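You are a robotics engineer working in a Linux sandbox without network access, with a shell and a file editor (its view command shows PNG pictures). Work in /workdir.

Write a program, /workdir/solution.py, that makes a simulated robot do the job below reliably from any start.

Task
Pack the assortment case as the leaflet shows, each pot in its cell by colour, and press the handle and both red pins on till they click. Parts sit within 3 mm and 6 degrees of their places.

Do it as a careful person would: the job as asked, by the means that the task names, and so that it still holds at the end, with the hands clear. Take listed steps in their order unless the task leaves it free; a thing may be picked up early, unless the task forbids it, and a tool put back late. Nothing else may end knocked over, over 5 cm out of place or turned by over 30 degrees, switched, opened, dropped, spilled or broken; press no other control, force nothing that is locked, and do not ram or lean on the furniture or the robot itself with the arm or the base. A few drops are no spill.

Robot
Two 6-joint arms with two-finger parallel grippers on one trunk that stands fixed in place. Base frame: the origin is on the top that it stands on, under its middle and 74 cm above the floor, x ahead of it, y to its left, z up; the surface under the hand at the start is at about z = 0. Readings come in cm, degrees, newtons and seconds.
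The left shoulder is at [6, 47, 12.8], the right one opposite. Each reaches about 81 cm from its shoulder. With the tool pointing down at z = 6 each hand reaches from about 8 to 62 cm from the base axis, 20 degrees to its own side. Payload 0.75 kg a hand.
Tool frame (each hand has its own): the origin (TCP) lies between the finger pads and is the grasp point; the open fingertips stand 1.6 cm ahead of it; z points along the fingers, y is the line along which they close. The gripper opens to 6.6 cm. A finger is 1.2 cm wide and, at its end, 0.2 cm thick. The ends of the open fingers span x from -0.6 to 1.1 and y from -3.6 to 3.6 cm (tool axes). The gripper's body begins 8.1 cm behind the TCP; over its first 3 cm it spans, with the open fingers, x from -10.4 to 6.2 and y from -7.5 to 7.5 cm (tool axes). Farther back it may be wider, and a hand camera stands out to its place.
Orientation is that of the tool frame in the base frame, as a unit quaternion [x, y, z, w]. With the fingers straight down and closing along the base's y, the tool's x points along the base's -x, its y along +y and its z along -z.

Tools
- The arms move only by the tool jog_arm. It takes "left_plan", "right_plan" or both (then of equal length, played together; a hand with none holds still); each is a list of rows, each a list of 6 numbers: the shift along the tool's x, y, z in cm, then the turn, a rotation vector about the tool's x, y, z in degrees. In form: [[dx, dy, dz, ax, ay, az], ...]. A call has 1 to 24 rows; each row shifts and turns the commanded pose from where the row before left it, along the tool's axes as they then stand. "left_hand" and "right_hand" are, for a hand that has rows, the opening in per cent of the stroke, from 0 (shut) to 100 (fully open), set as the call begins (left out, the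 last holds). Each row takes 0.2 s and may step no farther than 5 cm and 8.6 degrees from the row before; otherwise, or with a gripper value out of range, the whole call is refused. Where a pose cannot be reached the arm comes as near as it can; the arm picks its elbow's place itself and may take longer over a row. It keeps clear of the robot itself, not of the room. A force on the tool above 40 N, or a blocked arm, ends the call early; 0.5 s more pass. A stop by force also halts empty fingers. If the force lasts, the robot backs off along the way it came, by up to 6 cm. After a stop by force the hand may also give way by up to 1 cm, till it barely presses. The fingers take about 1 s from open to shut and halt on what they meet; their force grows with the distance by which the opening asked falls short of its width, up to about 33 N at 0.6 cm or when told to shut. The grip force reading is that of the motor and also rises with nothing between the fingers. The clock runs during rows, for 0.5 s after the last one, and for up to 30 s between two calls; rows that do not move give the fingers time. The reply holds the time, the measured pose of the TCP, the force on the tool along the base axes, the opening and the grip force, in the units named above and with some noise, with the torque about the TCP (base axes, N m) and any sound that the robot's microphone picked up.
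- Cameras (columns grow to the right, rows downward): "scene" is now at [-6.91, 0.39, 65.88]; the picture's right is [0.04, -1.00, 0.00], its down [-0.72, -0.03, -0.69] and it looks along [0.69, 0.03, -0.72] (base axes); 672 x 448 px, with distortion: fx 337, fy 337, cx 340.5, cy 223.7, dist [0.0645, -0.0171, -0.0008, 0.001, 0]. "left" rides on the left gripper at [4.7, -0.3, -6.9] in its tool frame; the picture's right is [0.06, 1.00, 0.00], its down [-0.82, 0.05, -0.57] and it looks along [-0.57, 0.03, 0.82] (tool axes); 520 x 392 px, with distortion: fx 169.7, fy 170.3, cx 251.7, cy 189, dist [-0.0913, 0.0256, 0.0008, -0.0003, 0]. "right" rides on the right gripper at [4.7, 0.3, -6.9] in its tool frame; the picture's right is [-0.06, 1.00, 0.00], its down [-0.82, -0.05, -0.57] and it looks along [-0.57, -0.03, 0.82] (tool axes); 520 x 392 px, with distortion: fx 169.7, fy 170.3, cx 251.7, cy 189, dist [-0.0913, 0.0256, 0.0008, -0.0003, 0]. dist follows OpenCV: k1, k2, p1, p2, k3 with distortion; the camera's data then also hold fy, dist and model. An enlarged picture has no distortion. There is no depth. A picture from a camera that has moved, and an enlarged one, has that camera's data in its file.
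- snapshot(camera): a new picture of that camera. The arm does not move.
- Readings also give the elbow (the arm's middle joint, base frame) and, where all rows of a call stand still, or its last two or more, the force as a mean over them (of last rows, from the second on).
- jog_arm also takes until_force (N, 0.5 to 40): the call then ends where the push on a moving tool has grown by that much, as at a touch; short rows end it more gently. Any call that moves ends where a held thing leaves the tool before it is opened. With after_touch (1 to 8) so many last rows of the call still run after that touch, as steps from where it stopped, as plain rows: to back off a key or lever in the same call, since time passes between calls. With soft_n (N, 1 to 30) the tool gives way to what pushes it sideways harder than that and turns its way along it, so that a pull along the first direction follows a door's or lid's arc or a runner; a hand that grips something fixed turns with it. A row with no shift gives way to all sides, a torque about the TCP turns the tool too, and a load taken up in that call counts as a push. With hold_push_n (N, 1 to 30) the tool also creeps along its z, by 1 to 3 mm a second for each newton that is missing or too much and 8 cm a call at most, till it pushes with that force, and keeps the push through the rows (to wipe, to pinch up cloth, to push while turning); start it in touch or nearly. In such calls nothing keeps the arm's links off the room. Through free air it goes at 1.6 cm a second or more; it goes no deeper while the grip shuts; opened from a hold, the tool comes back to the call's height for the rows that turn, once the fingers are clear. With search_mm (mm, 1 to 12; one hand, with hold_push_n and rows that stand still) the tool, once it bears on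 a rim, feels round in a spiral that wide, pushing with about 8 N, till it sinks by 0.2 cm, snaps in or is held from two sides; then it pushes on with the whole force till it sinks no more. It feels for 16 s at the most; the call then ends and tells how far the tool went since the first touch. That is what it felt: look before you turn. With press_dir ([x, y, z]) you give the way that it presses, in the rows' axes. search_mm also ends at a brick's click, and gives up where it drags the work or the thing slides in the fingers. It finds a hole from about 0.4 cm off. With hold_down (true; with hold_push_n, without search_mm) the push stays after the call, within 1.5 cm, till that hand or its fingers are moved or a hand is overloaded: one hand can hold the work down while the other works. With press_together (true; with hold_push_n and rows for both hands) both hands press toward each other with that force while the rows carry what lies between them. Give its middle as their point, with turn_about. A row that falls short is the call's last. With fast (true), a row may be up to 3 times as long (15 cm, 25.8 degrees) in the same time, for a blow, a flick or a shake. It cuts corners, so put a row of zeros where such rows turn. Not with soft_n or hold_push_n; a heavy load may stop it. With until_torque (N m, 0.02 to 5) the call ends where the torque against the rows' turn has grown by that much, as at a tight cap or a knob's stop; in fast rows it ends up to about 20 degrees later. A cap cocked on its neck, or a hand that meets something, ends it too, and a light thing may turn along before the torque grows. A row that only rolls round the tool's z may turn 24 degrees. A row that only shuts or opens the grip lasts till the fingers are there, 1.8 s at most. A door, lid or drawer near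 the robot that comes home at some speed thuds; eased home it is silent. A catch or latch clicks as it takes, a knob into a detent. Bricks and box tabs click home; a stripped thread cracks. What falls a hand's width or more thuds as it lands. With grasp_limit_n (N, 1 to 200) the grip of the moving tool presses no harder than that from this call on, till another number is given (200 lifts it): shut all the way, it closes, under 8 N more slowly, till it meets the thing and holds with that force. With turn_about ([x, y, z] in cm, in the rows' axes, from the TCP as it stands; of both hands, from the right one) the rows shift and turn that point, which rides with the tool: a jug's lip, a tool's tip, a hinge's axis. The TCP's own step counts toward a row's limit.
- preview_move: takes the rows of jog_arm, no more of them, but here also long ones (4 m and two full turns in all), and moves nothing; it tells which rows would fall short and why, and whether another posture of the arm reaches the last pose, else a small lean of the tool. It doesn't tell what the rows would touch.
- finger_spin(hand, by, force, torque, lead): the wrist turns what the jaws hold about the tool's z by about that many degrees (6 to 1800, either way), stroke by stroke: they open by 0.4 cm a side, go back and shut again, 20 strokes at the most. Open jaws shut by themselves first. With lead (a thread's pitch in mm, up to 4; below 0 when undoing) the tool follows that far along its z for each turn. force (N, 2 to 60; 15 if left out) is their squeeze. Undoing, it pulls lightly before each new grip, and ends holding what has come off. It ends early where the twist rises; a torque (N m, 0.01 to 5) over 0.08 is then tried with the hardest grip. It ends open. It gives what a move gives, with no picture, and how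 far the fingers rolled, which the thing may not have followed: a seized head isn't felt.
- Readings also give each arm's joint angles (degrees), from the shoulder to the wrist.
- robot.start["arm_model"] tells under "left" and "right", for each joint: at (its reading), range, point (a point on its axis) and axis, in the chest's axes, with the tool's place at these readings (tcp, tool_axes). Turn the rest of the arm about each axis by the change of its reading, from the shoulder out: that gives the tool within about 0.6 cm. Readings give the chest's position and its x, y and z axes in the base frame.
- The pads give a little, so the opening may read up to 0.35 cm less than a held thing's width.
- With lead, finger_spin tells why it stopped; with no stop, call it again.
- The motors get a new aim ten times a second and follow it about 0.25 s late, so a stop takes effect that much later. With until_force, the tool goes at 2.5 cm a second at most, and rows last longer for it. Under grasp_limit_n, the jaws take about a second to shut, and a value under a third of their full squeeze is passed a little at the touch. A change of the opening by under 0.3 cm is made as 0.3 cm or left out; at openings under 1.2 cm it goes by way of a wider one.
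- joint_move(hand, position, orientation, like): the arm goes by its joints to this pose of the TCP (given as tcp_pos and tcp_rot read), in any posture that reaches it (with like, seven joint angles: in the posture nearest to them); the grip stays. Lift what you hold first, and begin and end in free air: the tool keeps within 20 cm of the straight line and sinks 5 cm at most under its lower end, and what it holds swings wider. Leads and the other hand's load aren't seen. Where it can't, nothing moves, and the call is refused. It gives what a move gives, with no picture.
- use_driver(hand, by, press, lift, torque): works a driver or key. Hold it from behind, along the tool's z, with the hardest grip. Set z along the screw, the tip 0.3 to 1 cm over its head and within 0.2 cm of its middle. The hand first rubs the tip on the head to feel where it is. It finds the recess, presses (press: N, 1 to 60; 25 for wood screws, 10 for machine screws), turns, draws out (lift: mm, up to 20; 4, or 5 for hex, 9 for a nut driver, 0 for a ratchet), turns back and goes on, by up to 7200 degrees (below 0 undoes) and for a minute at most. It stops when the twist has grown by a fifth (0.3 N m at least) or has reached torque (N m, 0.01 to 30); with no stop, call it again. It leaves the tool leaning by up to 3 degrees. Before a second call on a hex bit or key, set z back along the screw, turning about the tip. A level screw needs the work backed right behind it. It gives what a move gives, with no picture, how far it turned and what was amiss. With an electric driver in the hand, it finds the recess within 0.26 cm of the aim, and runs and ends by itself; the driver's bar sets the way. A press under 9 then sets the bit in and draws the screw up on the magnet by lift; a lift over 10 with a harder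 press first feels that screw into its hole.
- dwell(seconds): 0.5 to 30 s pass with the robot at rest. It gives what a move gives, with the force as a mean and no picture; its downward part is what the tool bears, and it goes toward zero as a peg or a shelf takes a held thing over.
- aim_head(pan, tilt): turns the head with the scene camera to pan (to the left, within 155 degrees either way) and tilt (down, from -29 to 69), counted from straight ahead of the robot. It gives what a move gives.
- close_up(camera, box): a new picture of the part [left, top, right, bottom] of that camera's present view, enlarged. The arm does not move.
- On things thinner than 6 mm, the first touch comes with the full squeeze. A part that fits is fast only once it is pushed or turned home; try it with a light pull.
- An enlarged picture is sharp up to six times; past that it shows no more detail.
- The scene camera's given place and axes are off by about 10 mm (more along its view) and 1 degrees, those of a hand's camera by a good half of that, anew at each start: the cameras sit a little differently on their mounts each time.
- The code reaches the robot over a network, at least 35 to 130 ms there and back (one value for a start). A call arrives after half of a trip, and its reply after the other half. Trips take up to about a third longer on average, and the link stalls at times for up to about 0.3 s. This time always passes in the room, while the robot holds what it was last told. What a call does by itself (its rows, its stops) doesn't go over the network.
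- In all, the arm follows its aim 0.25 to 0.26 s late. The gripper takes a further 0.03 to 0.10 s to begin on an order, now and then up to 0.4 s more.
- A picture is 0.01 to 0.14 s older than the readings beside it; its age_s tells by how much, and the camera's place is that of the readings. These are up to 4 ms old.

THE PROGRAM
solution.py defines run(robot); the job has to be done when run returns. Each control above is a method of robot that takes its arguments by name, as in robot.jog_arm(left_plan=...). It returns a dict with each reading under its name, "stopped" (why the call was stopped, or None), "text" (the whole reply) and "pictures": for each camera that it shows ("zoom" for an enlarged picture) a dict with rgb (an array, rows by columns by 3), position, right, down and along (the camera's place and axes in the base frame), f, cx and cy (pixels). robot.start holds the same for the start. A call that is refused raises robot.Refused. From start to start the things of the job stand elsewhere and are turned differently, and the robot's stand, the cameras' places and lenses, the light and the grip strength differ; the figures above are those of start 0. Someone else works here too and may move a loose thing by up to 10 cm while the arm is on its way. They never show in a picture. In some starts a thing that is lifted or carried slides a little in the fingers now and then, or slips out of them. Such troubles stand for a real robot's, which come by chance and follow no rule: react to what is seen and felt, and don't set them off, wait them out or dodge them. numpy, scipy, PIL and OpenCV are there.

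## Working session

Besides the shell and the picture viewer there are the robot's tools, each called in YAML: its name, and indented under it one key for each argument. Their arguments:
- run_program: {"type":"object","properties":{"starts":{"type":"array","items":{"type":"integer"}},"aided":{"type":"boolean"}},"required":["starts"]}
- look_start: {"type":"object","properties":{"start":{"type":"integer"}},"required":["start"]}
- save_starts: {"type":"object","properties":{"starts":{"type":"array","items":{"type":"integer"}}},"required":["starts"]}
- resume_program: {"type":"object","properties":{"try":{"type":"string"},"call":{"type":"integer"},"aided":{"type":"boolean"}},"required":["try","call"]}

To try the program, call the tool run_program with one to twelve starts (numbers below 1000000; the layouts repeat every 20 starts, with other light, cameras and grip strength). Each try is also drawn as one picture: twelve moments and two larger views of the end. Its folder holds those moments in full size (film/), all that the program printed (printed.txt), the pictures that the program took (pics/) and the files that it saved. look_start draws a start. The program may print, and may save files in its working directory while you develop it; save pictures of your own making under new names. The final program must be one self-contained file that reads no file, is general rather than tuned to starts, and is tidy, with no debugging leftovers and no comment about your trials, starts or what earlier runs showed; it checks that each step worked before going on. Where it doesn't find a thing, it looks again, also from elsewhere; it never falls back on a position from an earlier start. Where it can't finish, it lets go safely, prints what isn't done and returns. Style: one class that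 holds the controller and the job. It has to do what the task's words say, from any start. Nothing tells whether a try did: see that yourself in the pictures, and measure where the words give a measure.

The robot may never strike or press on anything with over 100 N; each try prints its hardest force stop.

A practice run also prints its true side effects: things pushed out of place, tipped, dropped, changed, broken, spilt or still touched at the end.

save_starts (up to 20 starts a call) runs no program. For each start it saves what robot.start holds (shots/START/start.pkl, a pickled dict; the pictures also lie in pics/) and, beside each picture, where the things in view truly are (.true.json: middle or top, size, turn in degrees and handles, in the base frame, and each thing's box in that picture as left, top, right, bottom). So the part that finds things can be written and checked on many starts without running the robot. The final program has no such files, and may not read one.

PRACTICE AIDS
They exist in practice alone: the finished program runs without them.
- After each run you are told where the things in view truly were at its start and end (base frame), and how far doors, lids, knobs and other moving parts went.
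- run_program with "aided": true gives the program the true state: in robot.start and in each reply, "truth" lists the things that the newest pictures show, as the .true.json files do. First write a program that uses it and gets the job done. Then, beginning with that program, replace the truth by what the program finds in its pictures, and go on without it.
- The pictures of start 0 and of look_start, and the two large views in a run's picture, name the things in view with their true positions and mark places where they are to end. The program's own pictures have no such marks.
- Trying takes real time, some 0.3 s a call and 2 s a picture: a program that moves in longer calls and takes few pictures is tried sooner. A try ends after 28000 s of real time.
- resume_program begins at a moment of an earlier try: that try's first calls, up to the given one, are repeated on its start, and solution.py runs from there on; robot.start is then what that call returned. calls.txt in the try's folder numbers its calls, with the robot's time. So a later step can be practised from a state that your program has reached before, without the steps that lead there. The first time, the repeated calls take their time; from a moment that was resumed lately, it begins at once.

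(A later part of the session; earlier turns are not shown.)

```bash
cd /workdir && wc -l src/*.py dev/*.py && cat src/10_head.py src/15_kit.py
```

```text
   148 src/10_head.py
   154 src/15_kit.py
   198 src/20_arm.py
   255 src/30_vision.py
   185 src/40_look.py
   188 src/45_search.py
   216 src/50_plan.py
   324 src/60_hands.py
    82 src/70_job.py
    31 dev/b1.py
    77 dev/base.py
    28 dev/e1.py
    12 dev/e2.py
     6 dev/e3.py
   115 dev/geom.py
   104 dev/hooks.py
    16 dev/lag.py
    19 dev/lag2.py
     9 dev/m.py
    37 dev/mock.py
    11 dev/mont.py
    18 dev/n1.py
    38 dev/n2.py
    43 dev/off.py
  1750 dev/packer.py
    33 dev/rough.py
    13 dev/t1.py
    31 dev/t2.py
    35 dev/t3.py
    24 dev/t4.py
    26 dev/t5.py
    25 dev/t6.py
    35 dev/t7.py
    10 dev/t8.py
    24 dev/vis.py
    19 dev/z.py
  4339 total
"""Packs the assortment case: dividers, pots, handle, lid and locking pins.

Lengths are in cm.  Poses are 4x4 matrices in the kit frame, whose origin lies on the table
under the middle of the case, with x toward the leaflet, y to the left and z up.  The program
keeps a model of the kit and of both arms, and fits its edges to every picture that it takes.
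"""
import itertools
import re
from collections import Counter, namedtuple

import cv2
import numpy as np
from scipy.linalg import block_diag
from scipy.spatial.transform import Rotation

X, Y, Z = np.eye(3)
HANDS = ("left", "right")
SIDES = (-1, 1)


def turn(vector):
    return cv2.Rodrigues(np.asarray(vector, float))[0]


def about(axis, degrees):
    return turn(np.asarray(axis, float) * np.radians(degrees))


def pose(position=(0, 0, 0), rotation=None):
    T = np.eye(4)
    T[:3, 3] = position
    if rotation is not None:
        T[:3, :3] = rotation
    return T


def inverse(T):
    return pose(-T[:3, :3].T @ T[:3, 3], T[:3, :3].T)


def carry(T, points):
    return np.asarray(points, float) @ T[:3, :3].T + T[:3, 3]


def raised(T, height):
    return pose(height * Z) @ T


def backed(T, distance):
    """Tool poses drawn back from a grasp, as steeply as the gap between the fingers allows."""
    T = np.array(T)
    T[..., :3, 3] += distance * unit(Z - T[..., 2, 1, None] * T[..., :3, 1])
    return T


def nudge(twist):
    return pose(twist[:3], turn(twist[3:]))


def gap(A, B):
    """The shift and turn, in A's axes, that lead from pose A to pose B."""
    D = inverse(A) @ B
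    return np.r_[D[:3, 3], Rotation.from_matrix(D[:3, :3]).as_rotvec()]


def apart(A, B):
    """How far two poses lie apart, in cm and in degrees."""
    twist = gap(A, B)
    return np.linalg.norm(twist[:3]), np.degrees(np.linalg.norm(twist[3:]))


def unit(v):
    v = np.asarray(v, float)
    return v / np.maximum(np.linalg.norm(v, axis=-1, keepdims=True), 1e-12)


def spread(shift, degrees):
    """A square root of a pose's covariance, from standard deviations along and about its axes."""
    return np.diag(np.r_[np.ones(3) * shift, np.radians(np.ones(3) * degrees)])


def widen(root, more):
    return np.linalg.cholesky(root @ root.T + more @ more.T)


def hinge(axis, angle, length):
    """Poses that turn about y or z by the given angles and then step along the new z."""
    T = np.zeros(np.shape(angle) + (4, 4)) + np.eye(4)
    i, j = (2, 0) if axis == 1 else (0, 1)
    T[..., i, i] = T[..., j, j] = np.cos(angle)
    T[..., j, i], T[..., i, j] = np.sin(angle), -np.sin(angle)
    T[..., :3, 3] = length * T[..., :3, 2]
    return T


def tone(rgb):
    """Log colour as brightness, which counts for less, and two parts of hue."""
    return np.log(rgb + 12) @ np.float32([[0.14, 0.14, 0.14], [0.707, 0, -0.707], [-0.408, 0.816, -0.408]]).T


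def box(xs, ys, zs, material, rounding=0.0):
    corners = list(itertools.product(sorted(xs), sorted(ys), sorted(zs)))
    return "block", np.array(corners, float), material, rounding


def rod(x, y, zs, radius, material, rounding=0.0):
    return "rod", np.array([x, y, *zs, radius], float), material, rounding


def wedge(first, second, side, material):
    """A block between two sections (z, least x, most x, inner y, outer y) of a finger."""
    corners = [(s[i], side * s[j], s[0]) for i in (1, 2) for j in (3, 4) for s in (first, second)]
    return "block", np.array(corners, float), material, 0.0


# Typical colours.  "blind" stands for surfaces whose outline or look is not known well.
COLOURS = {
    "table": (165, 170, 168), "board": (195, 152, 100), "rack": (112, 80, 54),
    "case": (108, 114, 122), "hole": (30, 32, 36), "white": (215, 212, 200),
    "black": (42, 43, 44), "glass": (150, 165, 168), "jar": (85, 85, 80),
    "red": (200, 45, 40), "yellow": (215, 170, 30), "green": (40, 125, 75), "blue": (35, 90, 175),
    "blind": (60, 60, 60),
}
MATERIALS = list(COLOURS)
PALETTE = np.array(list(COLOURS.values()), float)
GLASS, JAR, BLIND = (MATERIALS.index(name) for name in ("glass", "jar", "blind"))
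CAPS = ("red", "yellow", "green", "blue")

# The arm.  Joints: waist, shoulder, elbow, forearm roll, wrist bend, tool roll.
JOINT_AXES = (2, 1, 1, 2, 1, 2)
JOINT_LIMITS = np.radians([(-150, -50, 20, -125, 18, -168), (150, 78, 155, 125, 121, 168)])
STIFFNESS = np.degrees([0.6, 4.6, 3.7, 0.3, 1.0, 0.15])   # N m per radian
FRICTION = np.radians([0.28, 0.2, 0.42, 0.12, 0.12, 0.27])  # how far a moving joint trails its command,
GEAR_LOSS = np.radians([0, 0.06, 0, 0, 0, 0])              # and how much farther for each N m of load
DEAD_BAND = np.radians([0.05, 0.11, 0.08, 0.04, 0.03, 0.05])
# Unknowns of an arm's true pose: base, joint offsets, flex per N m, tool, and a part that is local.
ARM_DOUBT = np.r_[1.8, 1.8, 0.4, np.radians([0.5, 0.5, 1.5]), np.radians([1, 1, 1, 2.5, 2.5, 2.5]),
                  np.radians([0.001, 0.08, 0.12, 0.6, 0.6, 0.001]), 0.2, 0.2, 0.2, np.radians([0.5] * 3),
                  np.radians([0.1, 0.12, 0.12, 0.2, 0.2, 0.2])]
DOWN = np.diag([-1.0, 1.0, -1.0])
FULL_OPENING = 6.6
GAPE = 1.6    # how much wider than a part the fingers come down on it
DETOUR = 4.0  # what a change of grasp costs, next to awkward postures
PAD = np.array([0.27, 0.0, 0.8])  # the middle of the fingers' gripping faces, in the tool frame
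FINGER = np.array([(1.5, -0.22, 0.78, 0.0, 0.17), (-2.0, -1.6, 1.4, 0.25, 1.8),
                   (-5.0, -3.0, 2.7, 0.35, 2.8), (-8.1, -2.9, 2.2, 0.0, 3.1)])
HAND_BODY = [box((-3, 6.2), (-7.5, 7.5), (-11.8, -8.1), "blind"), box((-10.4, -3), (-3, 3), (-14.5, -8.1), "blind"),
             box((-3.2, 3.2), (-3.2, 3.2), (-22, -11.8), "blind")]

# The kit.  Long parts have their length along their own y, and every part has its foot at z = 0.
FLOOR, RIM, LUG, CELL, PIN_HOLE, PIN_FOOT = 1.3, 3.9, 3.35, 4.9, 11.4, 1.95
BOARD = [box((-7.2, 18.8), (-36, 36), (0, 0.9), "board"), box((14.9, 16.7), (15.25, 35.75), (0.9, 2), "rack"),
         box((0.4, 11.2), (19, 30), (0.9, 2), "rack"), box((-0.8, 16.4), (-32.9, -16.1), (0.9, 1.8), "rack"),
         box((-5.8, -3.6), (-28.75, -20.25), (0.9, 3), "rack")]
CASE = [box((-5.1, 5.1), (-10, 10), (0.9, FLOOR), "case")]
for s in SIDES:
    BOARD += [box((t * 3.9, t * 6.1), (s * 10.2, s * 11), (0.9, 1.5), "rack", 0.08) for t in SIDES]
    BOARD += [box((-6.1, -5.3), (s * 8.8, s * 10.2), (0.9, 1.5), "rack", 0.08),
              rod(-4.2, 24.5 + s * 3.6, (0.9, 1.5), 0.35, "rack")]
    CASE += [box((s * 5.2, s * 4.92), (-10.1, 10.1), (0.9, RIM), "case", 0.1),
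             box((-5.2, 5.2), (s * 10.1, s * 9.82), (0.9, RIM), "case", 0.1),
             box((-1.3, 1.3), (s * 10.1, s * 12.5), (0.9, LUG), "case"),
             rod(0, s * PIN_HOLE, (LUG - 0.02, LUG + 0.005), 0.33, "hole")]
    CASE += [box((t * 0.3, t * 0.45), (s * 9.82, s * 9.42), (1, 3.6), "case") for t in SIDES]
    CASE += [box((s * 4.92, s * 4.52), (y + t * 0.3, y + t * 0.45), (1, 3.6), "case")
             for t in SIDES for y in (-CELL, 0, CELL)]
ACROSS = about(Z, 90)
POCKETS = [pose((x, y, 1.1)) for x in (1.4, 7.8, 14.2) for y in (-18.3, -24.5, -30.7)]
CELLS = [pose((x, y, FLOOR)) for x in (2.48, -2.48) for y in (7.38, 2.45, -2.45, -7.38)]
# The leaflet, about the middle of its view from above: x runs up the sheet and z out of it.
LEAFLET = [box((-5, 25), (-11.3, 31.3), (-1, 0.3), "blind")]
LEAFLET_LEAN, LEAFLET_HEIGHT = about(Y, -62.5), 4.35
LEAFLET_DISCS = np.array([(x, y) for x in (1.55, -1.55) for y in (4.57, 1.52, -1.52, -4.57)])
# The next bench place, which the hands keep out of.
NEIGHBOUR = [box((-6.4, 15.6), (-110, -42.9), (0, 0.9), "board"), box((-6.4, 15.6), (-110, -44.8), (0.9, 3), "blind"),
             ("block", np.array([(x + z / 2, y, z) for x in (20, 22) for y in (-95, -47.5) for z in (0, 27)]), "blind", 0.0)]

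# A grasp is "final" if the part can be fitted with it.  A part looks the same after any of its "turns"
# about z; "anchor" and "area" are the middle and size of the patch that has its colour; "homes" are its
# places in the racks, and "rests" the ways in which it lies about.
Grasp = namedtuple("Grasp", "pose width cost final")
Kind = namedtuple("Kind", "solids colour anchor area turns grasps homes rests")
# A site is a pose in a named frame.  A route takes a part to a site, by way of a meeting of the hands or not.
Site = namedtuple("Site", "frame pose")
Route = namedtuple("Route", "cost hand grasp pick meeting site final")
Step = namedtuple("Step", "title kind site fit")


def grasps(closing, points, pitches, width, final=False):
    """Tool poses on a part: the pads at each point, closing along x or z, pitched about that line."""
    square = ACROSS @ DOWN if closing is X else np.column_stack([-Y, Z, -X])
    return [Grasp(pose(point, about(closing, pitch) @ square @ about(Z, flip)) @ pose(-PAD), width,
                  0.1 * abs(point[1]), final) for point in points for pitch in pitches for flip in (0, 180)]


def divider(length, notches, solid, notched, offsets, homes):
    ends = [-length / 2] + [y + s * 0.24 for y in notches for s in SIDES] + [length / 2]
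    solids = [box((-0.15, 0.15), (ends[0], ends[-1]), solid, "white")]
    solids += [box((-0.15, 0.15), ys, notched, "white") for ys in zip(ends[::2], ends[1::2])]
    holds = grasps(X, [(0, y, 1.95) for y in offsets], range(-36, 37, 12), 0.3, final=True)
    holds += grasps(Z, [(0.62, s * (length / 2 - 1.8), 1.2) for s in SIDES], [0], 2.4)
    return Kind(solids, "white", 1.2 * Z, 2 * length, 2, holds, homes, [pose(0.15 * Z, about(Y, 90)), pose()])


def pot(colour):
    solids = [rod(0, 0, (3.7, 5), 1.63, colour, 0.08), rod(0, 0, (0, 3.7), 1.57, "glass"),
              rod(0, 0, (0.4, 3.7), 1.25, "jar")]
    holds = grasps(X, [4.35 * Z], range(0, 41, 10), 3.3, final=True) + grasps(X, [4.35 * Z], (50, 60), 3.3)
    holds += grasps(X, [1.9 * Z], (75, 90, 105, 120, 160), 3.15)
    rests = [pose(), pose(1.55 * Z, about(Y, 88)), pose(1.55 * Z, about(Y, 78)), pose(5 * Z, DOWN)]
    return Kind(solids, colour, 4.35 * Z, 6, 24, holds, POCKETS, rests)


def handle_solids(z):
    legs = [rod(0, s * 3.6, (z, z + 2.2), 0.78, "black") for s in SIDES]
    return legs + [box((-0.8, 0.8), (-4.5, 4.5), (z + 2.2, z + 3.6), "black", 0.25)]


def handle():
    holds = grasps(X, [2.9 * Z], range(0, 31, 10), 1.6, final=True) + grasps(X, [(0, 3.4, 2.2)], (180, 200, 220), 1.6)
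    for s in SIDES:
        holds += grasps(Z, [(0.3, s * 3.6, 1.8)], (0, s * 15, s * 30), 3.6)
    rests = [pose(), pose(0.8 * Z, about(Y, 90)), pose(1.5 * Z, about(Y, 115)), pose(3.6 * Z, DOWN)]
    return Kind(handle_solids(0), "black", 2.5 * Z, 22, 2, holds, [pose((-4.2, 24.5, 0.9))], rests)


def lid(with_handle):
    solids = [box((-5.55, 5.55), (-10.45, 10.45), (0, 3.6), "glass", 0.1)]
    solids += [box((-1.3, 1.3), (s * 10.45, s * 12.5), (0, 0.5), "glass") for s in SIDES]
    if with_handle:
        holds = grasps(X, [6.5 * Z], range(0, 31, 10), 1.6, final=True)
        return Kind(solids + handle_solids(3.6), "black", 6.1 * Z, 22, 2, holds, [], [pose()])
    solids += [rod(0, s * 3.6, (3.6, 4.5), 0.4, "case", 0.06) for s in SIDES]
    return Kind(solids, "case", np.array([0, 3.6, 4.1]), 0.9, 2, [], [pose((12.8, 0, 0.9))], [pose()])


def pin():
    solids = [rod(0, 0, (2.35, 6.4), 0.6, "red", 0.15), rod(0, 0, (1.9, 2.35), 0.75, "red"),
              rod(0, 0, (0, 1.9), 0.3, "red")]
    holds = grasps(X, [5.8 * Z], range(0, 41, 10), 1.2, final=True) + grasps(X, [(0, -0.25, 3.1)], (90, 105, 120), 1.2)
    return Kind(solids, "red", 3.8 * Z, 6, 24, holds, [pose((-4.7, y, 1.2)) for y in (-21.7, -27.3)],
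                [pose(0.7 * Z, about(Y, 90)), pose()])


KINDS = {
    "long divider": divider(19.5, (-CELL, 0, CELL), (0, 1.2), (1.2, 2.4), (0, 2.45), [pose((15.8, 25.5, 1.1))]),
    "short divider": divider(9.7, (0,), (1.2, 2.4), (0, 1.2), (2, 3),
                             [pose((5.8, y, 1.1), ACROSS) for y in (20.5, 24.5, 28.5)]),
    **{f"{colour} pot": pot(colour) for colour in CAPS}, "pin": pin(),
    "handle": handle(), "lid": lid(False), "lid with handle": lid(True),
}


class Trouble(Exception):
    """A step did not go as it should."""


class Packer:
    """The controller of both arms, and the packing job."""

    def __init__(self, robot):
        self.robot, self.random = robot, np.random.default_rng(0)
        self.frames, self.shapes, self.doubt, self.parts, self.lenses = {}, {}, {}, {}, {}
        self.shoulder, self.lengths, self.q, self.opening = {}, {}, {}, {}
        self.errors = {hand: np.zeros(30) for hand in HANDS}
        self.error_doubt = {hand: np.diag(ARM_DOUBT ** 2) for hand in HANDS}
        self.last_seen = {hand: np.zeros(6) for hand in HANDS}
        self.lag = {hand: np.tile([0.0, 0.55, 1.0], (6, 1)) for hand in HANDS}
        self.lag_doubt = {hand: np.array([np.diag([2 * band, 0.2, 0.25]) ** 2 for band in DEAD_BAND]) for hand in HANDS}
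        self.held, self.grasp, self.as_taken, self.clicked = dict.fromkeys(HANDS), {}, {}, False
        self.kit, self.seated = Counter(), {}
        self.place("base", pose())
        self.place("table", pose(), None, [box((-100, 100), (-200, 200), (-5, 0), "table")])
        self.place("head post", pose(), "base", [rod(-2.5, 0, (0, 3), 5.5, "blind"), rod(-5, 0, (3, 40), 3, "blind")])
        for hand in HANDS:
            self.build_arm(hand)
        self.note(robot.start)
        self.command = {hand: self.resting_command(hand) for hand in HANDS}
        self.in_step, self.steady = dict.fromkeys(HANDS, False), dict.fromkeys(HANDS, False)
        for camera, view in robot.start["pictures"].items():
            self.lenses[camera] = view["f"], np.array([view["cx"], view["cy"]]), np.array(view["rgb"].shape[1::-1])
        self.mount = {hand: inverse(self.where(hand)) @ self.camera_pose(robot.start["pictures"][hand]) for hand in HANDS}
        for hand in HANDS:
            self.place(f"{hand} camera", self.mount[hand], hand, [box((-1, 1), (-1, 1), (-2, 0.2), "blind")])

    def build_arm(self, hand):
        model = self.robot.start["arm_model"][hand]
        points = np.array([model["point"][k] for k in (1, 3, 5)] + [model["tcp"]])
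        upper, fore, tool = np.linalg.norm(np.diff(points, axis=0), axis=1)
        self.lengths[hand] = 0, upper, fore, 0, 0, tool
        self.shoulder[hand] = points[0] + self.robot.start["chest position"][2] * Z
        self.place(f"{hand} stand", pose(self.shoulder[hand] * (1, 1, 0)), "base",
                   [rod(0, 0, (0, 3), 13, "blind"), rod(0, 0, (3, 18), 8.5, "blind")])
        self.place(f"{hand} upper arm", pose(), None, [rod(-2, 0, (-upper, 3), 6, "blind")])
        self.place(f"{hand} forearm", pose(), None, [rod(0, 0, (-fore, 2), 3.8, "blind")])
        self.place(hand, pose(), None, HAND_BODY)
        for side in SIDES:
            self.place(f"{hand} finger {side}", pose(), hand, [
                wedge(FINGER[0], FINGER[1], side, "black"),
                wedge((-1.7, -1.5, 1.4, 0.15, 2.0), (-3.8, -2.6, 2.2, 0.3, 3.6), side, "blind"),
                wedge((-3.8, -2.6, 2.2, 0.3, 3.6), (-8.1, -3.0, 2.4, 0.3, 3.8), side, "blind")])
```

```bash
cd /workdir && cat src/20_arm.py
```

```text
    # ------------------------------------------------------------------ kinematics

    def chain(self, hand, q):
        """The frame after each joint, in the base frame, for one row or many rows of joint angles."""
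        frames = [pose(self.shoulder[hand])]
        for joint, (axis, length) in enumerate(zip(JOINT_AXES, self.lengths[hand])):
            frames.append(frames[-1] @ hinge(axis, q[..., joint], length))
        return frames[1:]

    def solve(self, hand, T):
        """The joint angles, elbow up and wrist bent forward, for tool poses in the base frame."""
        _, upper, fore, _, _, tool = self.lengths[hand]
        x, y, z = np.moveaxis(T[..., :3, 3] - tool * T[..., :3, 2] - self.shoulder[hand], -1, 0)
        bend = np.arccos(np.clip((x * x + y * y + z * z - upper ** 2 - fore ** 2) / (2 * upper * fore), -1, 1))
        lean = np.arctan2(np.hypot(x, y), z) - np.arctan2(fore * np.sin(bend), upper + fore * np.cos(bend))
        W = np.swapaxes(hinge(2, np.arctan2(y, x), 0) @ hinge(1, lean + bend, 0), -1, -2) @ T
        return np.stack([np.arctan2(y, x), lean, bend, np.arctan2(W[..., 1, 2], W[..., 0, 2]),
                         np.arccos(np.clip(W[..., 2, 2], -1, 1)), np.arctan2(W[..., 2, 1], -W[..., 2, 0])], -1)

    def torques(self, hand, q, force=None):
        """The joint torques that carry the arm's weight or, given a force, make the pads exert it."""
        frames = self.chain(hand, q)
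        elbow, wrist, tool = (frames[k][..., :3, 3] for k in (1, 2, 5))
        loads = [(2, elbow, 8.3 * Z), (3, wrist, 6.4 * Z), (6, (wrist + tool) / 2, 8.3 * Z)]
        if force is not None:
            loads = [(6, tool + frames[5][..., :3, :3] @ PAD, force)]
        result = np.zeros(np.shape(q))
        for joint, pivot in enumerate([self.shoulder[hand]] * 2 + [elbow] + [wrist] * 3):
            for carriers, point, push in loads:
                if joint < carriers:
                    moment = np.cross(point - pivot, push) / 100
                    result[..., joint] += (moment * frames[joint][..., :3, JOINT_AXES[joint]]).sum(-1)
        return result

    def nearness(self, hand, q):
        """How much of the error seen in the hand's last picture still holds at other joint angles."""
        return np.exp(-np.linalg.norm(q - self.last_seen[hand], axis=-1, keepdims=True) / 0.8)

    def joint_error(self, hand, q, errors):
        return errors[6:12] + errors[12:18] * self.torques(hand, q) + errors[24:] * self.nearness(hand, q)

    def true_chain(self, hand, q, errors=None):
        """Where the elbow, wrist and tool truly are in the kit frame when the joints read q."""
        errors = self.errors[hand] if errors is None else errors
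        base = self.where("base") @ nudge(errors[:6])
        frames = self.chain(hand, q + self.joint_error(hand, q, errors))
        return base @ frames[1], base @ frames[2], base @ frames[5] @ nudge(errors[18:24])

    def joints_for(self, hand, T):
        """The joint readings at which the tool truly has the given poses."""
        errors = self.errors[hand]
        base = self.where("base") @ nudge(errors[:6])
        q = true = self.solve(hand, inverse(base) @ np.asarray(T) @ inverse(nudge(errors[18:24])))
        for _ in range(2):
            q = true - self.joint_error(hand, q, errors)
        return q

    def expect(self, hand):
        """How the tool's pose depends on the arm's unknowns, and the covariance that they give it."""
        q, errors, doubt = self.q[hand], self.errors[hand], self.error_doubt[hand]
        fade = np.r_[np.ones(24), np.full(6, self.nearness(hand, q)[0])]
        errors *= fade
        doubt *= np.outer(fade, fade)
        doubt += np.diag((1 - fade ** 2) * ARM_DOUBT ** 2)
        self.last_seen[hand], T = q, self.where(hand)
        slopes = np.array([gap(T, self.true_chain(hand, q, errors + 1e-5 * e)[2]) for e in np.eye(30)]).T / 1e-5
        return slopes, slopes @ doubt @ slopes.T + spread(0.01, 0.03) ** 2

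    def learn(self, hand, slopes, before, after, twist):
        """Kalman update of the arm's unknowns from a picture that moved the tool by a twist."""
        gain = self.error_doubt[hand] @ slopes.T @ np.linalg.inv(before)
        self.errors[hand] += gain @ twist
        self.error_doubt[hand] -= gain @ (before - after) @ gain.T
        self.draw_arm(hand)

    def draw_arm(self, hand):
        for name, T in zip((f"{hand} upper arm", f"{hand} forearm", hand), self.true_chain(hand, self.q[hand])):
            self.place(name, T)
        for side in SIDES:
            self.place(f"{hand} finger {side}", pose(side * self.opening[hand] / 2 * Y), hand)

    # ------------------------------------------------------------------ motion

    def ask(self, control, **arguments):
        """Calls a control of the robot, and listens for a click meanwhile."""
        reply = getattr(self.robot, control)(**arguments)
        self.clicked |= bool(re.search(r"heard:.*(snap|click)", reply.get("text", "")))
        return reply

    def note(self, reply):
        """Takes in the readings of a reply."""
        self.reply = reply
        for hand in HANDS:
            T = pose(reply[f"{hand}_tcp_pos"], Rotation.from_quat(reply[f"{hand}_tcp_rot"]).as_matrix())
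            self.q[hand], self.opening[hand] = self.solve(hand, T), reply[f"{hand}_grip_width"]
            self.draw_arm(hand)

    def lag_terms(self, hand, q, way):
        """A joint trails its command by a constant, by its sag under load and by its friction."""
        load = self.torques(hand, q)
        return np.stack([np.ones(np.shape(q)), load / STIFFNESS, way * (FRICTION + GEAR_LOSS * np.abs(load))], -1)

    def send(self, hand, commands, **options):
        """Plays rows of commanded joint angles.  Returns whether they ran without a stop."""
        poses = [self.command[hand]]
        for T in self.chain(hand, np.array(commands))[5]:
            start, (far, angle) = poses[-1], apart(poses[-1], T)
            count = int(max(far / 4.8, angle / 8.4)) + 1
            poses += [start @ nudge(gap(start, T) * (k + 1) / count) for k in range(count)]
        rows = [(gap(A, B) * np.r_[1, 1, 1, np.degrees([1, 1, 1])]).tolist() for A, B in zip(poses, poses[1:])]
        for first in range(0, len(rows), 24):
            self.note(self.ask("jog_arm", **{f"{hand}_plan": rows[first:first + 24]}, **options))
            if self.reply["stopped"]:
                self.command[hand], self.in_step[hand] = self.resting_command(hand), False
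                return False
        self.command[hand] = poses[-1]
        return True

    def resting_command(self, hand):
        q = self.q[hand]
        return self.chain(hand, q + (self.lag_terms(hand, q, np.zeros(6)) * self.lag[hand]).sum(-1))[5]

    def get_in_step(self, hand):
        """Gives the arm an absolute command, so that later rows start from a known one."""
        T = self.resting_command(hand)
        base_rotation = Rotation.from_matrix(T[:3, :3]).as_quat()
        try:
            self.note(self.ask("joint_move", hand=hand, position=T[:3, 3].tolist(), orientation=base_rotation.tolist(),
                               like=list(self.reply[f"{hand}_joint angles"])))
            self.command[hand], self.in_step[hand] = T, True
        except self.robot.Refused:
            pass

    def follow(self, hand, path, free=True, **options):
        """Leads the joints along a path, ahead by their lag, which is learnt from moves in free air."""
        path = np.vstack([path, path[-1]])
        held, way, ways = self.q[hand], np.zeros(6), []
        for q in path:
            moves = np.abs(q - held) > DEAD_BAND
            way, held = np.where(moves, np.sign(q - held), way), np.where(moves, q, held)
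            ways.append(way)
        terms = self.lag_terms(hand, path, np.array(ways))
        commands = path + (terms * self.lag[hand]).sum(-1)
        travel = np.minimum(np.linalg.norm(path[-1] - self.q[hand]), 1)
        done = self.send(hand, commands, **options)
        for joint in np.flatnonzero(way) if done and free else ():
            doubt, term = self.lag_doubt[hand][joint], terms[-1, joint]
            doubt[0, 0] += DEAD_BAND[joint] ** 2 * (0.25 + travel)
            gain = doubt @ term / (term @ doubt @ term + np.radians(0.12) ** 2)
            self.lag[hand][joint] += gain * np.clip(path[-1, joint] - self.q[hand][joint], -0.02, 0.02)
            doubt -= np.outer(gain, term @ doubt)
        return done

    @staticmethod
    def eased(steps):
        """Shares of a way, in about that many rows, that start and end gently."""
        t = np.linspace(0, 1, int(steps * 1.5) + 3)[1:]
        return t * t * (3 - 2 * t)

    def glide(self, hand, T, pace=1.0, **options):
        """Moves the tool in a straight line, at about pace cm a row."""
        start = self.where(hand)
        far, angle = apart(start, T)
        poses = [start @ nudge(gap(start, T) * share) for share in self.eased(max(far, angle / 3) / pace)]
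        return self.follow(hand, self.joints_for(hand, poses), **options)

    def settle(self, hand, T, points, tolerance):
        """Brings some points of the tool to within a tolerance of their places, across; the last bit by the wrist."""
        def error(here):
            shifts = carry(T, points) - carry(here, points)
            return np.r_[shifts[:, :2].ravel(), 0.2 * shifts[:, 2].mean(), 2 * gap(here, T)[3:]]

        for _ in range(5):
            now, goal = error(self.where(hand)), self.joints_for(hand, T)
            across = np.hypot(*now[:-4].reshape(-1, 2).T).max()
            near = abs(now[-4]) < 0.2 * 0.3 and np.linalg.norm(now[-3:]) < 2 * np.radians(1.5)
            if near and across < tolerance:
                return
            if near and across < 0.3:
                wrist = np.eye(6)[3:]
                slopes = [(now - error(self.true_chain(hand, self.q[hand] + 1e-4 * e)[2])) / 1e-4 for e in wrist]
                goal = self.q[hand] + np.linalg.lstsq(np.transpose(slopes), now, None)[0] @ wrist
            self.follow(hand, [goal])
            tolerance *= 1.15

    def bear_down(self, hand, q, newtons):
        """Makes the pads push straight down at about the joint angles q."""
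        ahead = self.torques(hand, q, -newtons * Z) / STIFFNESS
        return self.follow(hand, [q + ahead * share for share in (0.7, 0.85, 1, 1)], free=False)

    def relax(self, hand):
        """Takes the strain off the arm where it stands."""
        for _ in range(2):
            self.follow(hand, [self.q[hand]], free=False)

    def grip(self, hand, opening):
        share = float(np.clip(opening / FULL_OPENING, 0, 1))
        self.note(self.ask("jog_arm", **{f"{hand}_plan": [[0.0] * 6], f"{hand}_hand": 100 * share}))
```

```bash
cd /workdir && cat src/60_hands.py
```

```text
    # ------------------------------------------------------------------ taking, passing and releasing parts

    def attach(self, name, parent):
        T = self.where(name)
        self.place(name, T if parent is None else inverse(self.where(parent)) @ T, parent)

    def loosen(self, name, shift, degrees):
        """Allows for a part to have shifted and turned."""
        self.doubt[name] = widen(self.doubt[name], self.leeway(name, shift, degrees))

    def find_again(self, hand, name, also=(), scene=True):
        """Looks at a part, with a wider search if need be.  Returns False if it is clearly not there."""
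        seen = self.look(hand, [name, *also], scene)[name]
        if seen is False and not scene:
            return self.find_again(hand, name, also)
        return seen is not False or self.reconsider(name, [self.frames[name][1]], self.leeway(name, 0.6, 9))

    def lose(self, name):
        """Forgets a part that is not where it should be, so that it will be searched for."""
        for hand in HANDS:
            if self.held[hand] == name and self.opening[hand] > 0.06:
                self.lay_down(hand)
            elif self.held[hand] == name:
                self.held[hand] = None
        self.seated.pop(name, None)
        self.drop_part(name)
        raise Trouble(f"the {name} is not where it should be")

    def holding(self, hand):
        """Whether the fingers are held apart by about the width of the part."""
        width = self.grasp[hand].width
        return max(width - 0.6, 0.06) < self.opening[hand] < width + 0.5

    def hold(self, hand, name, aim):
        """Notes that the fingers have shut on a part, which they set square and midway between them."""
        shut = self.where(hand) @ pose(PAD)
        twist = gap(self.where(name) @ aim @ pose(PAD), shut) * (1, 0, 1, 0, 1, 0)
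        self.place(name, pose(PAD) @ inverse(nudge(twist)) @ pose(-PAD) @ inverse(aim), hand)
        self.as_taken[hand] = self.frames[name][1], self.leeway(name, (0.08, 0.05, 0.08), (1, 0.8, 1), shut)
        self.held = {other: name if other == hand else None for other in HANDS}
        self.seated.pop(name, None)

    def watch(self, hand, also=(), scene=True):
        """Checks that the hand still has its part, and finds how it sits in the fingers now."""
        name, (before, doubt) = self.held[hand], self.as_taken[hand]
        if self.opening[hand] <= 0.06:
            self.lose(name)
        self.frames[name], self.doubt[name] = (hand, before), doubt
        seen = self.look(hand, [name, *also], scene)[name]
        swings = [pose(PAD, about(Y, angle)) @ pose(-PAD) @ before for angle in (0, 20, -20, 45, -45, 75, -75)]
        slide = self.leeway(name, (0.5, 0.05, 0.5), (1.5, 7, 1.5), self.where(hand) @ pose(PAD))
        if self.reconsider(name, swings if seen is False else swings[:1], slide):
            self.as_taken[hand] = self.frames[name][1], self.doubt[name]
        elif seen is False:
            self.lose(name)

    def close_in(self, hand, name, grasp, aim, approach):
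        """Brings the open fingers round a part, steering by its picture, and shuts them."""
        self.glide(hand, approach(self.where(name) @ aim, 1.8))
        if not self.find_again(hand, name, scene=False):
            self.lose(name)
        self.glide(hand, self.where(name) @ aim, 0.7)
        self.settle(hand, self.where(name) @ aim, [PAD], 0.2)
        if apart(self.where(hand), self.where(name) @ aim)[0] > 0.6:
            raise Trouble(f"the fingers do not get round the {name}")
        self.grasp[hand] = grasp
        self.grip(hand, 0)
        if not self.holding(hand):
            self.grip(hand, grasp.width + GAPE)
            self.loosen(name, 0.5, 8)
            raise Trouble(f"the fingers missed the {name}")
        self.hold(hand, name, aim)

    def take(self, hand, name, grasp, T):
        """Picks up a part with the tool at about pose T."""
        self.park(HANDS[hand == "left"])
        aim = inverse(self.where(name)) @ T
        self.travel(hand, backed(T, 5), grasp.width + GAPE)
        self.loosen(name, (0.15, 0.15, 0.01), (0.2, 0.2, 1.5))
        if not self.find_again(hand, name, scene=np.linalg.norm(self.doubt[name][:3]) > 0.6):
            self.lose(name)
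        far, angle = apart(T, self.where(name) @ aim)
        if far > 0.8 or angle > 8:
            return
        self.close_in(hand, name, grasp, aim, backed)
        self.glide(hand, raised(self.where(hand), 3.5), free=False)
        self.watch(hand)

    def hand_over(self, giver, name, T, grasp):
        """Holds a part at pose T for the other hand to take with a grasp."""
        taker = HANDS[giver == "left"]

        def drawn_back(tool, distance):
            return tool @ pose(-distance * Z)

        self.travel(giver, T @ inverse(self.frames[name][1]))
        self.watch(giver)
        self.travel(taker, drawn_back(self.where(name) @ grasp.pose, 9), grasp.width + GAPE)
        self.look(taker)
        self.glide(taker, drawn_back(self.where(name) @ grasp.pose, 4.5))
        self.loosen(name, 0.08, 0.5)
        if not self.find_again(taker, name, scene=False):
            self.glide(taker, drawn_back(self.where(taker), 5))
            raise Trouble(f"the {taker} hand does not see the {name}")
        try:
            self.close_in(taker, name, grasp, grasp.pose, drawn_back)
        except Trouble:
            self.glide(taker, drawn_back(self.where(taker), 7), free=False)
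            raise
        self.grip(giver, self.grasp[giver].width + GAPE)
        self.glide(giver, drawn_back(self.where(giver), 6))
        self.park(giver)
        self.watch(taker)

    def release(self, hand, frame):
        """Lets go of the held part, which then belongs to a frame, and draws the hand back."""
        name = self.held[hand]
        self.relax(hand)
        self.attach(name, frame)
        self.held[hand] = None
        self.grip(hand, self.opening[hand] + 0.9)
        self.glide(hand, backed(self.where(hand), 4), 0.7, free=False)
        self.loosen(name, 0.2, 3)

    def lay_down(self, hand):
        """Lets go of the held part on the free table, however it lies in the fingers."""
        name = self.held[hand]
        T = self.viewpoint(hand, raised(self.spare_site(name).pose, 6), 0)
        lowest = carry(T @ self.frames[name][1], self.shapes[name]["edges"][:, :3])[:, 2].min()
        T = raised(T, max(0.2 - lowest, 2 - T[2, 3]))
        self.travel(hand, raised(T, 5))
        self.glide(hand, T, 0.5, free=False, until_force=12)
        self.release(hand, None)
        self.loosen(name, 0.5, 8)

    def fetch(self, name, site):
        """Gets a part into a hand that can fit it at a site.  Returns the hand, and the site turned to suit it."""
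        for _ in range(8):
            route = self.route(name, site)
            if self.held[route.hand] != name:
                self.take(route.hand, name, route.grasp, route.pick)
            elif route.meeting:
                self.hand_over(route.hand, name, *route.meeting)
            elif route.final:
                return route.hand, route.site
            else:
                self.stand(route.hand, route.site, 3)
        raise Trouble(f"no grasp serves for the {name}")

    # ------------------------------------------------------------------ fitting parts

    def aim(self, hand, site, height=0.0):
        """The tool pose that has the held part at a height above a site."""
        return raised(self.where(site.frame) @ site.pose, height) @ inverse(self.frames[self.held[hand]][1])

    def misfit(self, name, site):
        """How far a part's foot is across from a site and above it, and by how many degrees it leans."""
        D = inverse(self.where(site.frame) @ site.pose) @ self.where(name)
        return np.hypot(D[0, 3], D[1, 3]), D[2, 3], np.degrees(np.arccos(np.clip(D[2, 2], -1, 1)))

    def arrive(self, hand, site, height, also=()):
        """Carries the held part to a height above a site."""
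        self.travel(hand, self.aim(hand, site, height))
        self.watch(hand, also)

    def line_up(self, hand, site, height, tolerance=0.07, also=()):
        """Holds the part at a height right above a site, as the pictures show it."""
        name = self.held[hand]
        reach = self.shapes[name]["half"][1] * (KINDS[self.parts[name]].turns == 2)
        self.glide(hand, self.aim(hand, site, height), 0.7)
        for _ in range(3):
            before = self.aim(hand, site, height)
            self.watch(hand, also)
            feet = carry(self.frames[name][1], np.outer(SIDES, reach * Y))
            self.settle(hand, self.aim(hand, site, height), feet, tolerance)
            if apart(before, self.aim(hand, site, height))[0] < 0.25:
                break

    def lower(self, hand, site, most=8, enough=0.04):
        """Lowers the held part till it is down or bears some newtons.  Returns how high it still is."""
        name = self.held[hand]
        T = raised(self.where(hand), -self.misfit(name, site)[1])
        self.glide(hand, raised(T, enough - 0.14), 0.3, free=False)
        for newtons in range(2, most + 1, 3):
            if self.misfit(name, site)[1] < enough:
                break
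            self.bear_down(hand, self.joints_for(hand, T), newtons)
        return self.misfit(name, site)[1]

    def stand(self, hand, site, height):
        """Stands the held part on a site, coming down from a height."""
        name = self.held[hand]
        self.arrive(hand, site, height)
        self.line_up(hand, site, 0.8, 0.08 if site.frame == "case" else 0.3)
        if self.lower(hand, site, 5, 0.17) > 0.35:
            raise Trouble(f"the {name} does not go down")
        self.release(hand, site.frame)
        self.place(name, pose(np.r_[self.frames[name][1][:2, 3], site.pose[2, 3]], site.pose[:3, :3]), site.frame)
        self.doubt[name] = self.leeway(name, (0.25, 0.25, 0.02), (0.2, 0.2, 3))
        if not self.find_again(hand, name):
            self.lose(name)

    def fit_pot(self, hand, site):
        name = self.held[hand]
        self.stand(hand, site, 5.8)
        across, height, lean = self.misfit(name, site)
        if across > 0.2 or height > 0.25 or lean > 4:
            raise Trouble(f"the {name} stands askew in its cell")

    def fit_divider(self, hand, site):
        """Puts the far end of a divider into its slot first, and slides it to the wall before levelling it."""
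        name = self.held[hand]
        half, depth = self.shapes[name]["half"][1], RIM - FLOOR
        way = -np.sign(carry(inverse(self.frames[name][1]), PAD)[1])

        def slanted(drop, slide):
            return Site(site.frame, site.pose @ pose(way * slide * Y, about(X, -way * np.degrees(drop / half))))

        self.arrive(hand, slanted(0.45, -0.12), depth + 2.5)
        self.line_up(hand, slanted(0.45, -0.12), depth + 0.45 + 0.45)
        for drop, slide, height in ((0.45, -0.12, depth - 0.25), (0.45, 0.25, depth - 0.25), (0.3, 0.2, depth - 1), (0, 0, 1)):
            self.glide(hand, self.aim(hand, slanted(drop, slide), height), 0.3, free=False)
            if self.misfit(name, site)[1] > height + 0.5:
                raise Trouble(f"the {name} does not enter its slots")
        if self.lower(hand, site) > 0.3:
            raise Trouble(f"the {name} does not go down")
        self.release(hand, site.frame)
        self.inspect(hand, name)
        across, height, lean = self.misfit(name, site)
        if across > 0.3 or height > 0.2 or abs(self.where(name)[2, 1]) * half > 0.25:
            raise Trouble(f"the {name} sits askew")

    def inspect(self, hand, name):
        """Looks at a part from its side."""
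        self.travel(hand, self.viewpoint(hand, self.where(name) @ pose(self.shapes[name]["middle"])), FULL_OPENING)
        self.loosen(name, 0.2, 4)
        if not self.find_again(hand, name):
            self.lose(name)

    def push(self, hand, most):
        """Pushes down harder and harder, till there is a click or the fingers slide."""
        q = self.joints_for(hand, raised(self.where(hand), -0.1))
        for newtons in range(8, most + 1, 3):
            height = self.where(hand)[2, 3]
            if self.clicked or not self.bear_down(hand, q, newtons) or self.where(hand)[2, 3] < height - 0.35:
                break
        self.relax(hand)

    def tamp(self, hand, name):
        """Presses a part home with the shut fingertips on its top."""
        self.release(hand, "case")
        if not self.find_again(hand, name):
            self.lose(name)
        top = 2 * self.shapes[name]["middle"][2] * Z
        holds = [hold._replace(pose=hold.pose @ pose(-0.7 * Z)) for hold in grasps(X, [top], (0, 10, 20, 30), 0)]
        poses, costs = self.site_costs(hand, name, self.where(name), holds, 0)
        aim = inverse(self.where(name)) @ poses[costs.argmin()]
        self.travel(hand, raised(self.where(name) @ aim, 1.5), 0)
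        self.look(hand, [name], True)
        self.settle(hand, raised(self.where(name) @ aim, 0.8), [PAD + 0.7 * Z], 0.1)
        self.glide(hand, raised(self.where(name) @ aim, -0.1), 0.3, free=False)
        self.push(hand, 32)
        self.glide(hand, raised(self.where(hand), 4), 0.7, free=False)
        self.loosen(name, 0.2, 3)

    def press_home(self, hand, site):
        """Presses the held part onto a site till it clicks; by its top if it slides in the fingers."""
        name, self.clicked = self.held[hand], False
        self.lower(hand, site, 5)
        if not self.clicked:
            self.push(hand, 23)
        if not self.clicked:
            self.watch(hand)
            across, height, lean = self.misfit(name, site)
            if across > 0.25 or height > 0.7 or lean > 6:
                raise Trouble(f"the {name} does not go on")
            self.tamp(hand, name)
        if not self.clicked:
            raise Trouble(f"the {name} does not click")

    def fit_handle(self, hand, site):
        name, lid = self.held[hand], site.frame
        self.arrive(hand, site, 3.5, [lid])
        if not self.find_again(hand, lid):
            self.lose(lid)
        self.line_up(hand, site, 1.3, also=[lid])
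        self.press_home(hand, site)
        whole = self.add_part("lid with handle", self.where(lid), spread(0.15, 1.5))
        self.kit.subtract(["handle", "lid"])
        self.kit["lid with handle"] += 1
        for part in (name, lid):
            self.drop_part(part)
        if self.held[hand]:
            self.held[hand] = whole
            self.place(whole, self.as_taken[hand][0] @ pose(-3.6 * Z), hand)
            self.as_taken[hand] = self.frames[whole][1], self.leeway(whole, 0.15, 1.5, self.where(hand) @ pose(PAD))
            self.glide(hand, raised(self.where(hand), 2.5), 0.5, free=False)
            self.watch(hand)

    def fit_lid(self, hand, site):
        name = self.held[hand]
        self.arrive(hand, site, 4.2)
        self.line_up(hand, site, RIM - LUG + 0.5)
        if self.lower(hand, site) > 0.25:
            raise Trouble("the lid does not go down")
        self.release(hand, site.frame)
        self.inspect(hand, name)
        across, height, lean = self.misfit(name, site)
        if across > 0.25 or height > 0.2 or lean > 1.5:
            raise Trouble("the lid sits askew")

    def fit_pin(self, hand, site):
        name = self.held[hand]
        self.arrive(hand, site, 5)
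        self.line_up(hand, site, 1.9 + 0.4)
        self.press_home(hand, site)
        if self.held[hand]:
            self.release(hand, site.frame)
        if not self.find_again(hand, name):
            self.lose(name)
        across, height, lean = self.misfit(name, site)
        if across > 0.3 or height > 0.25 or lean > 5:
            raise Trouble(f"the {name} sits askew")
```

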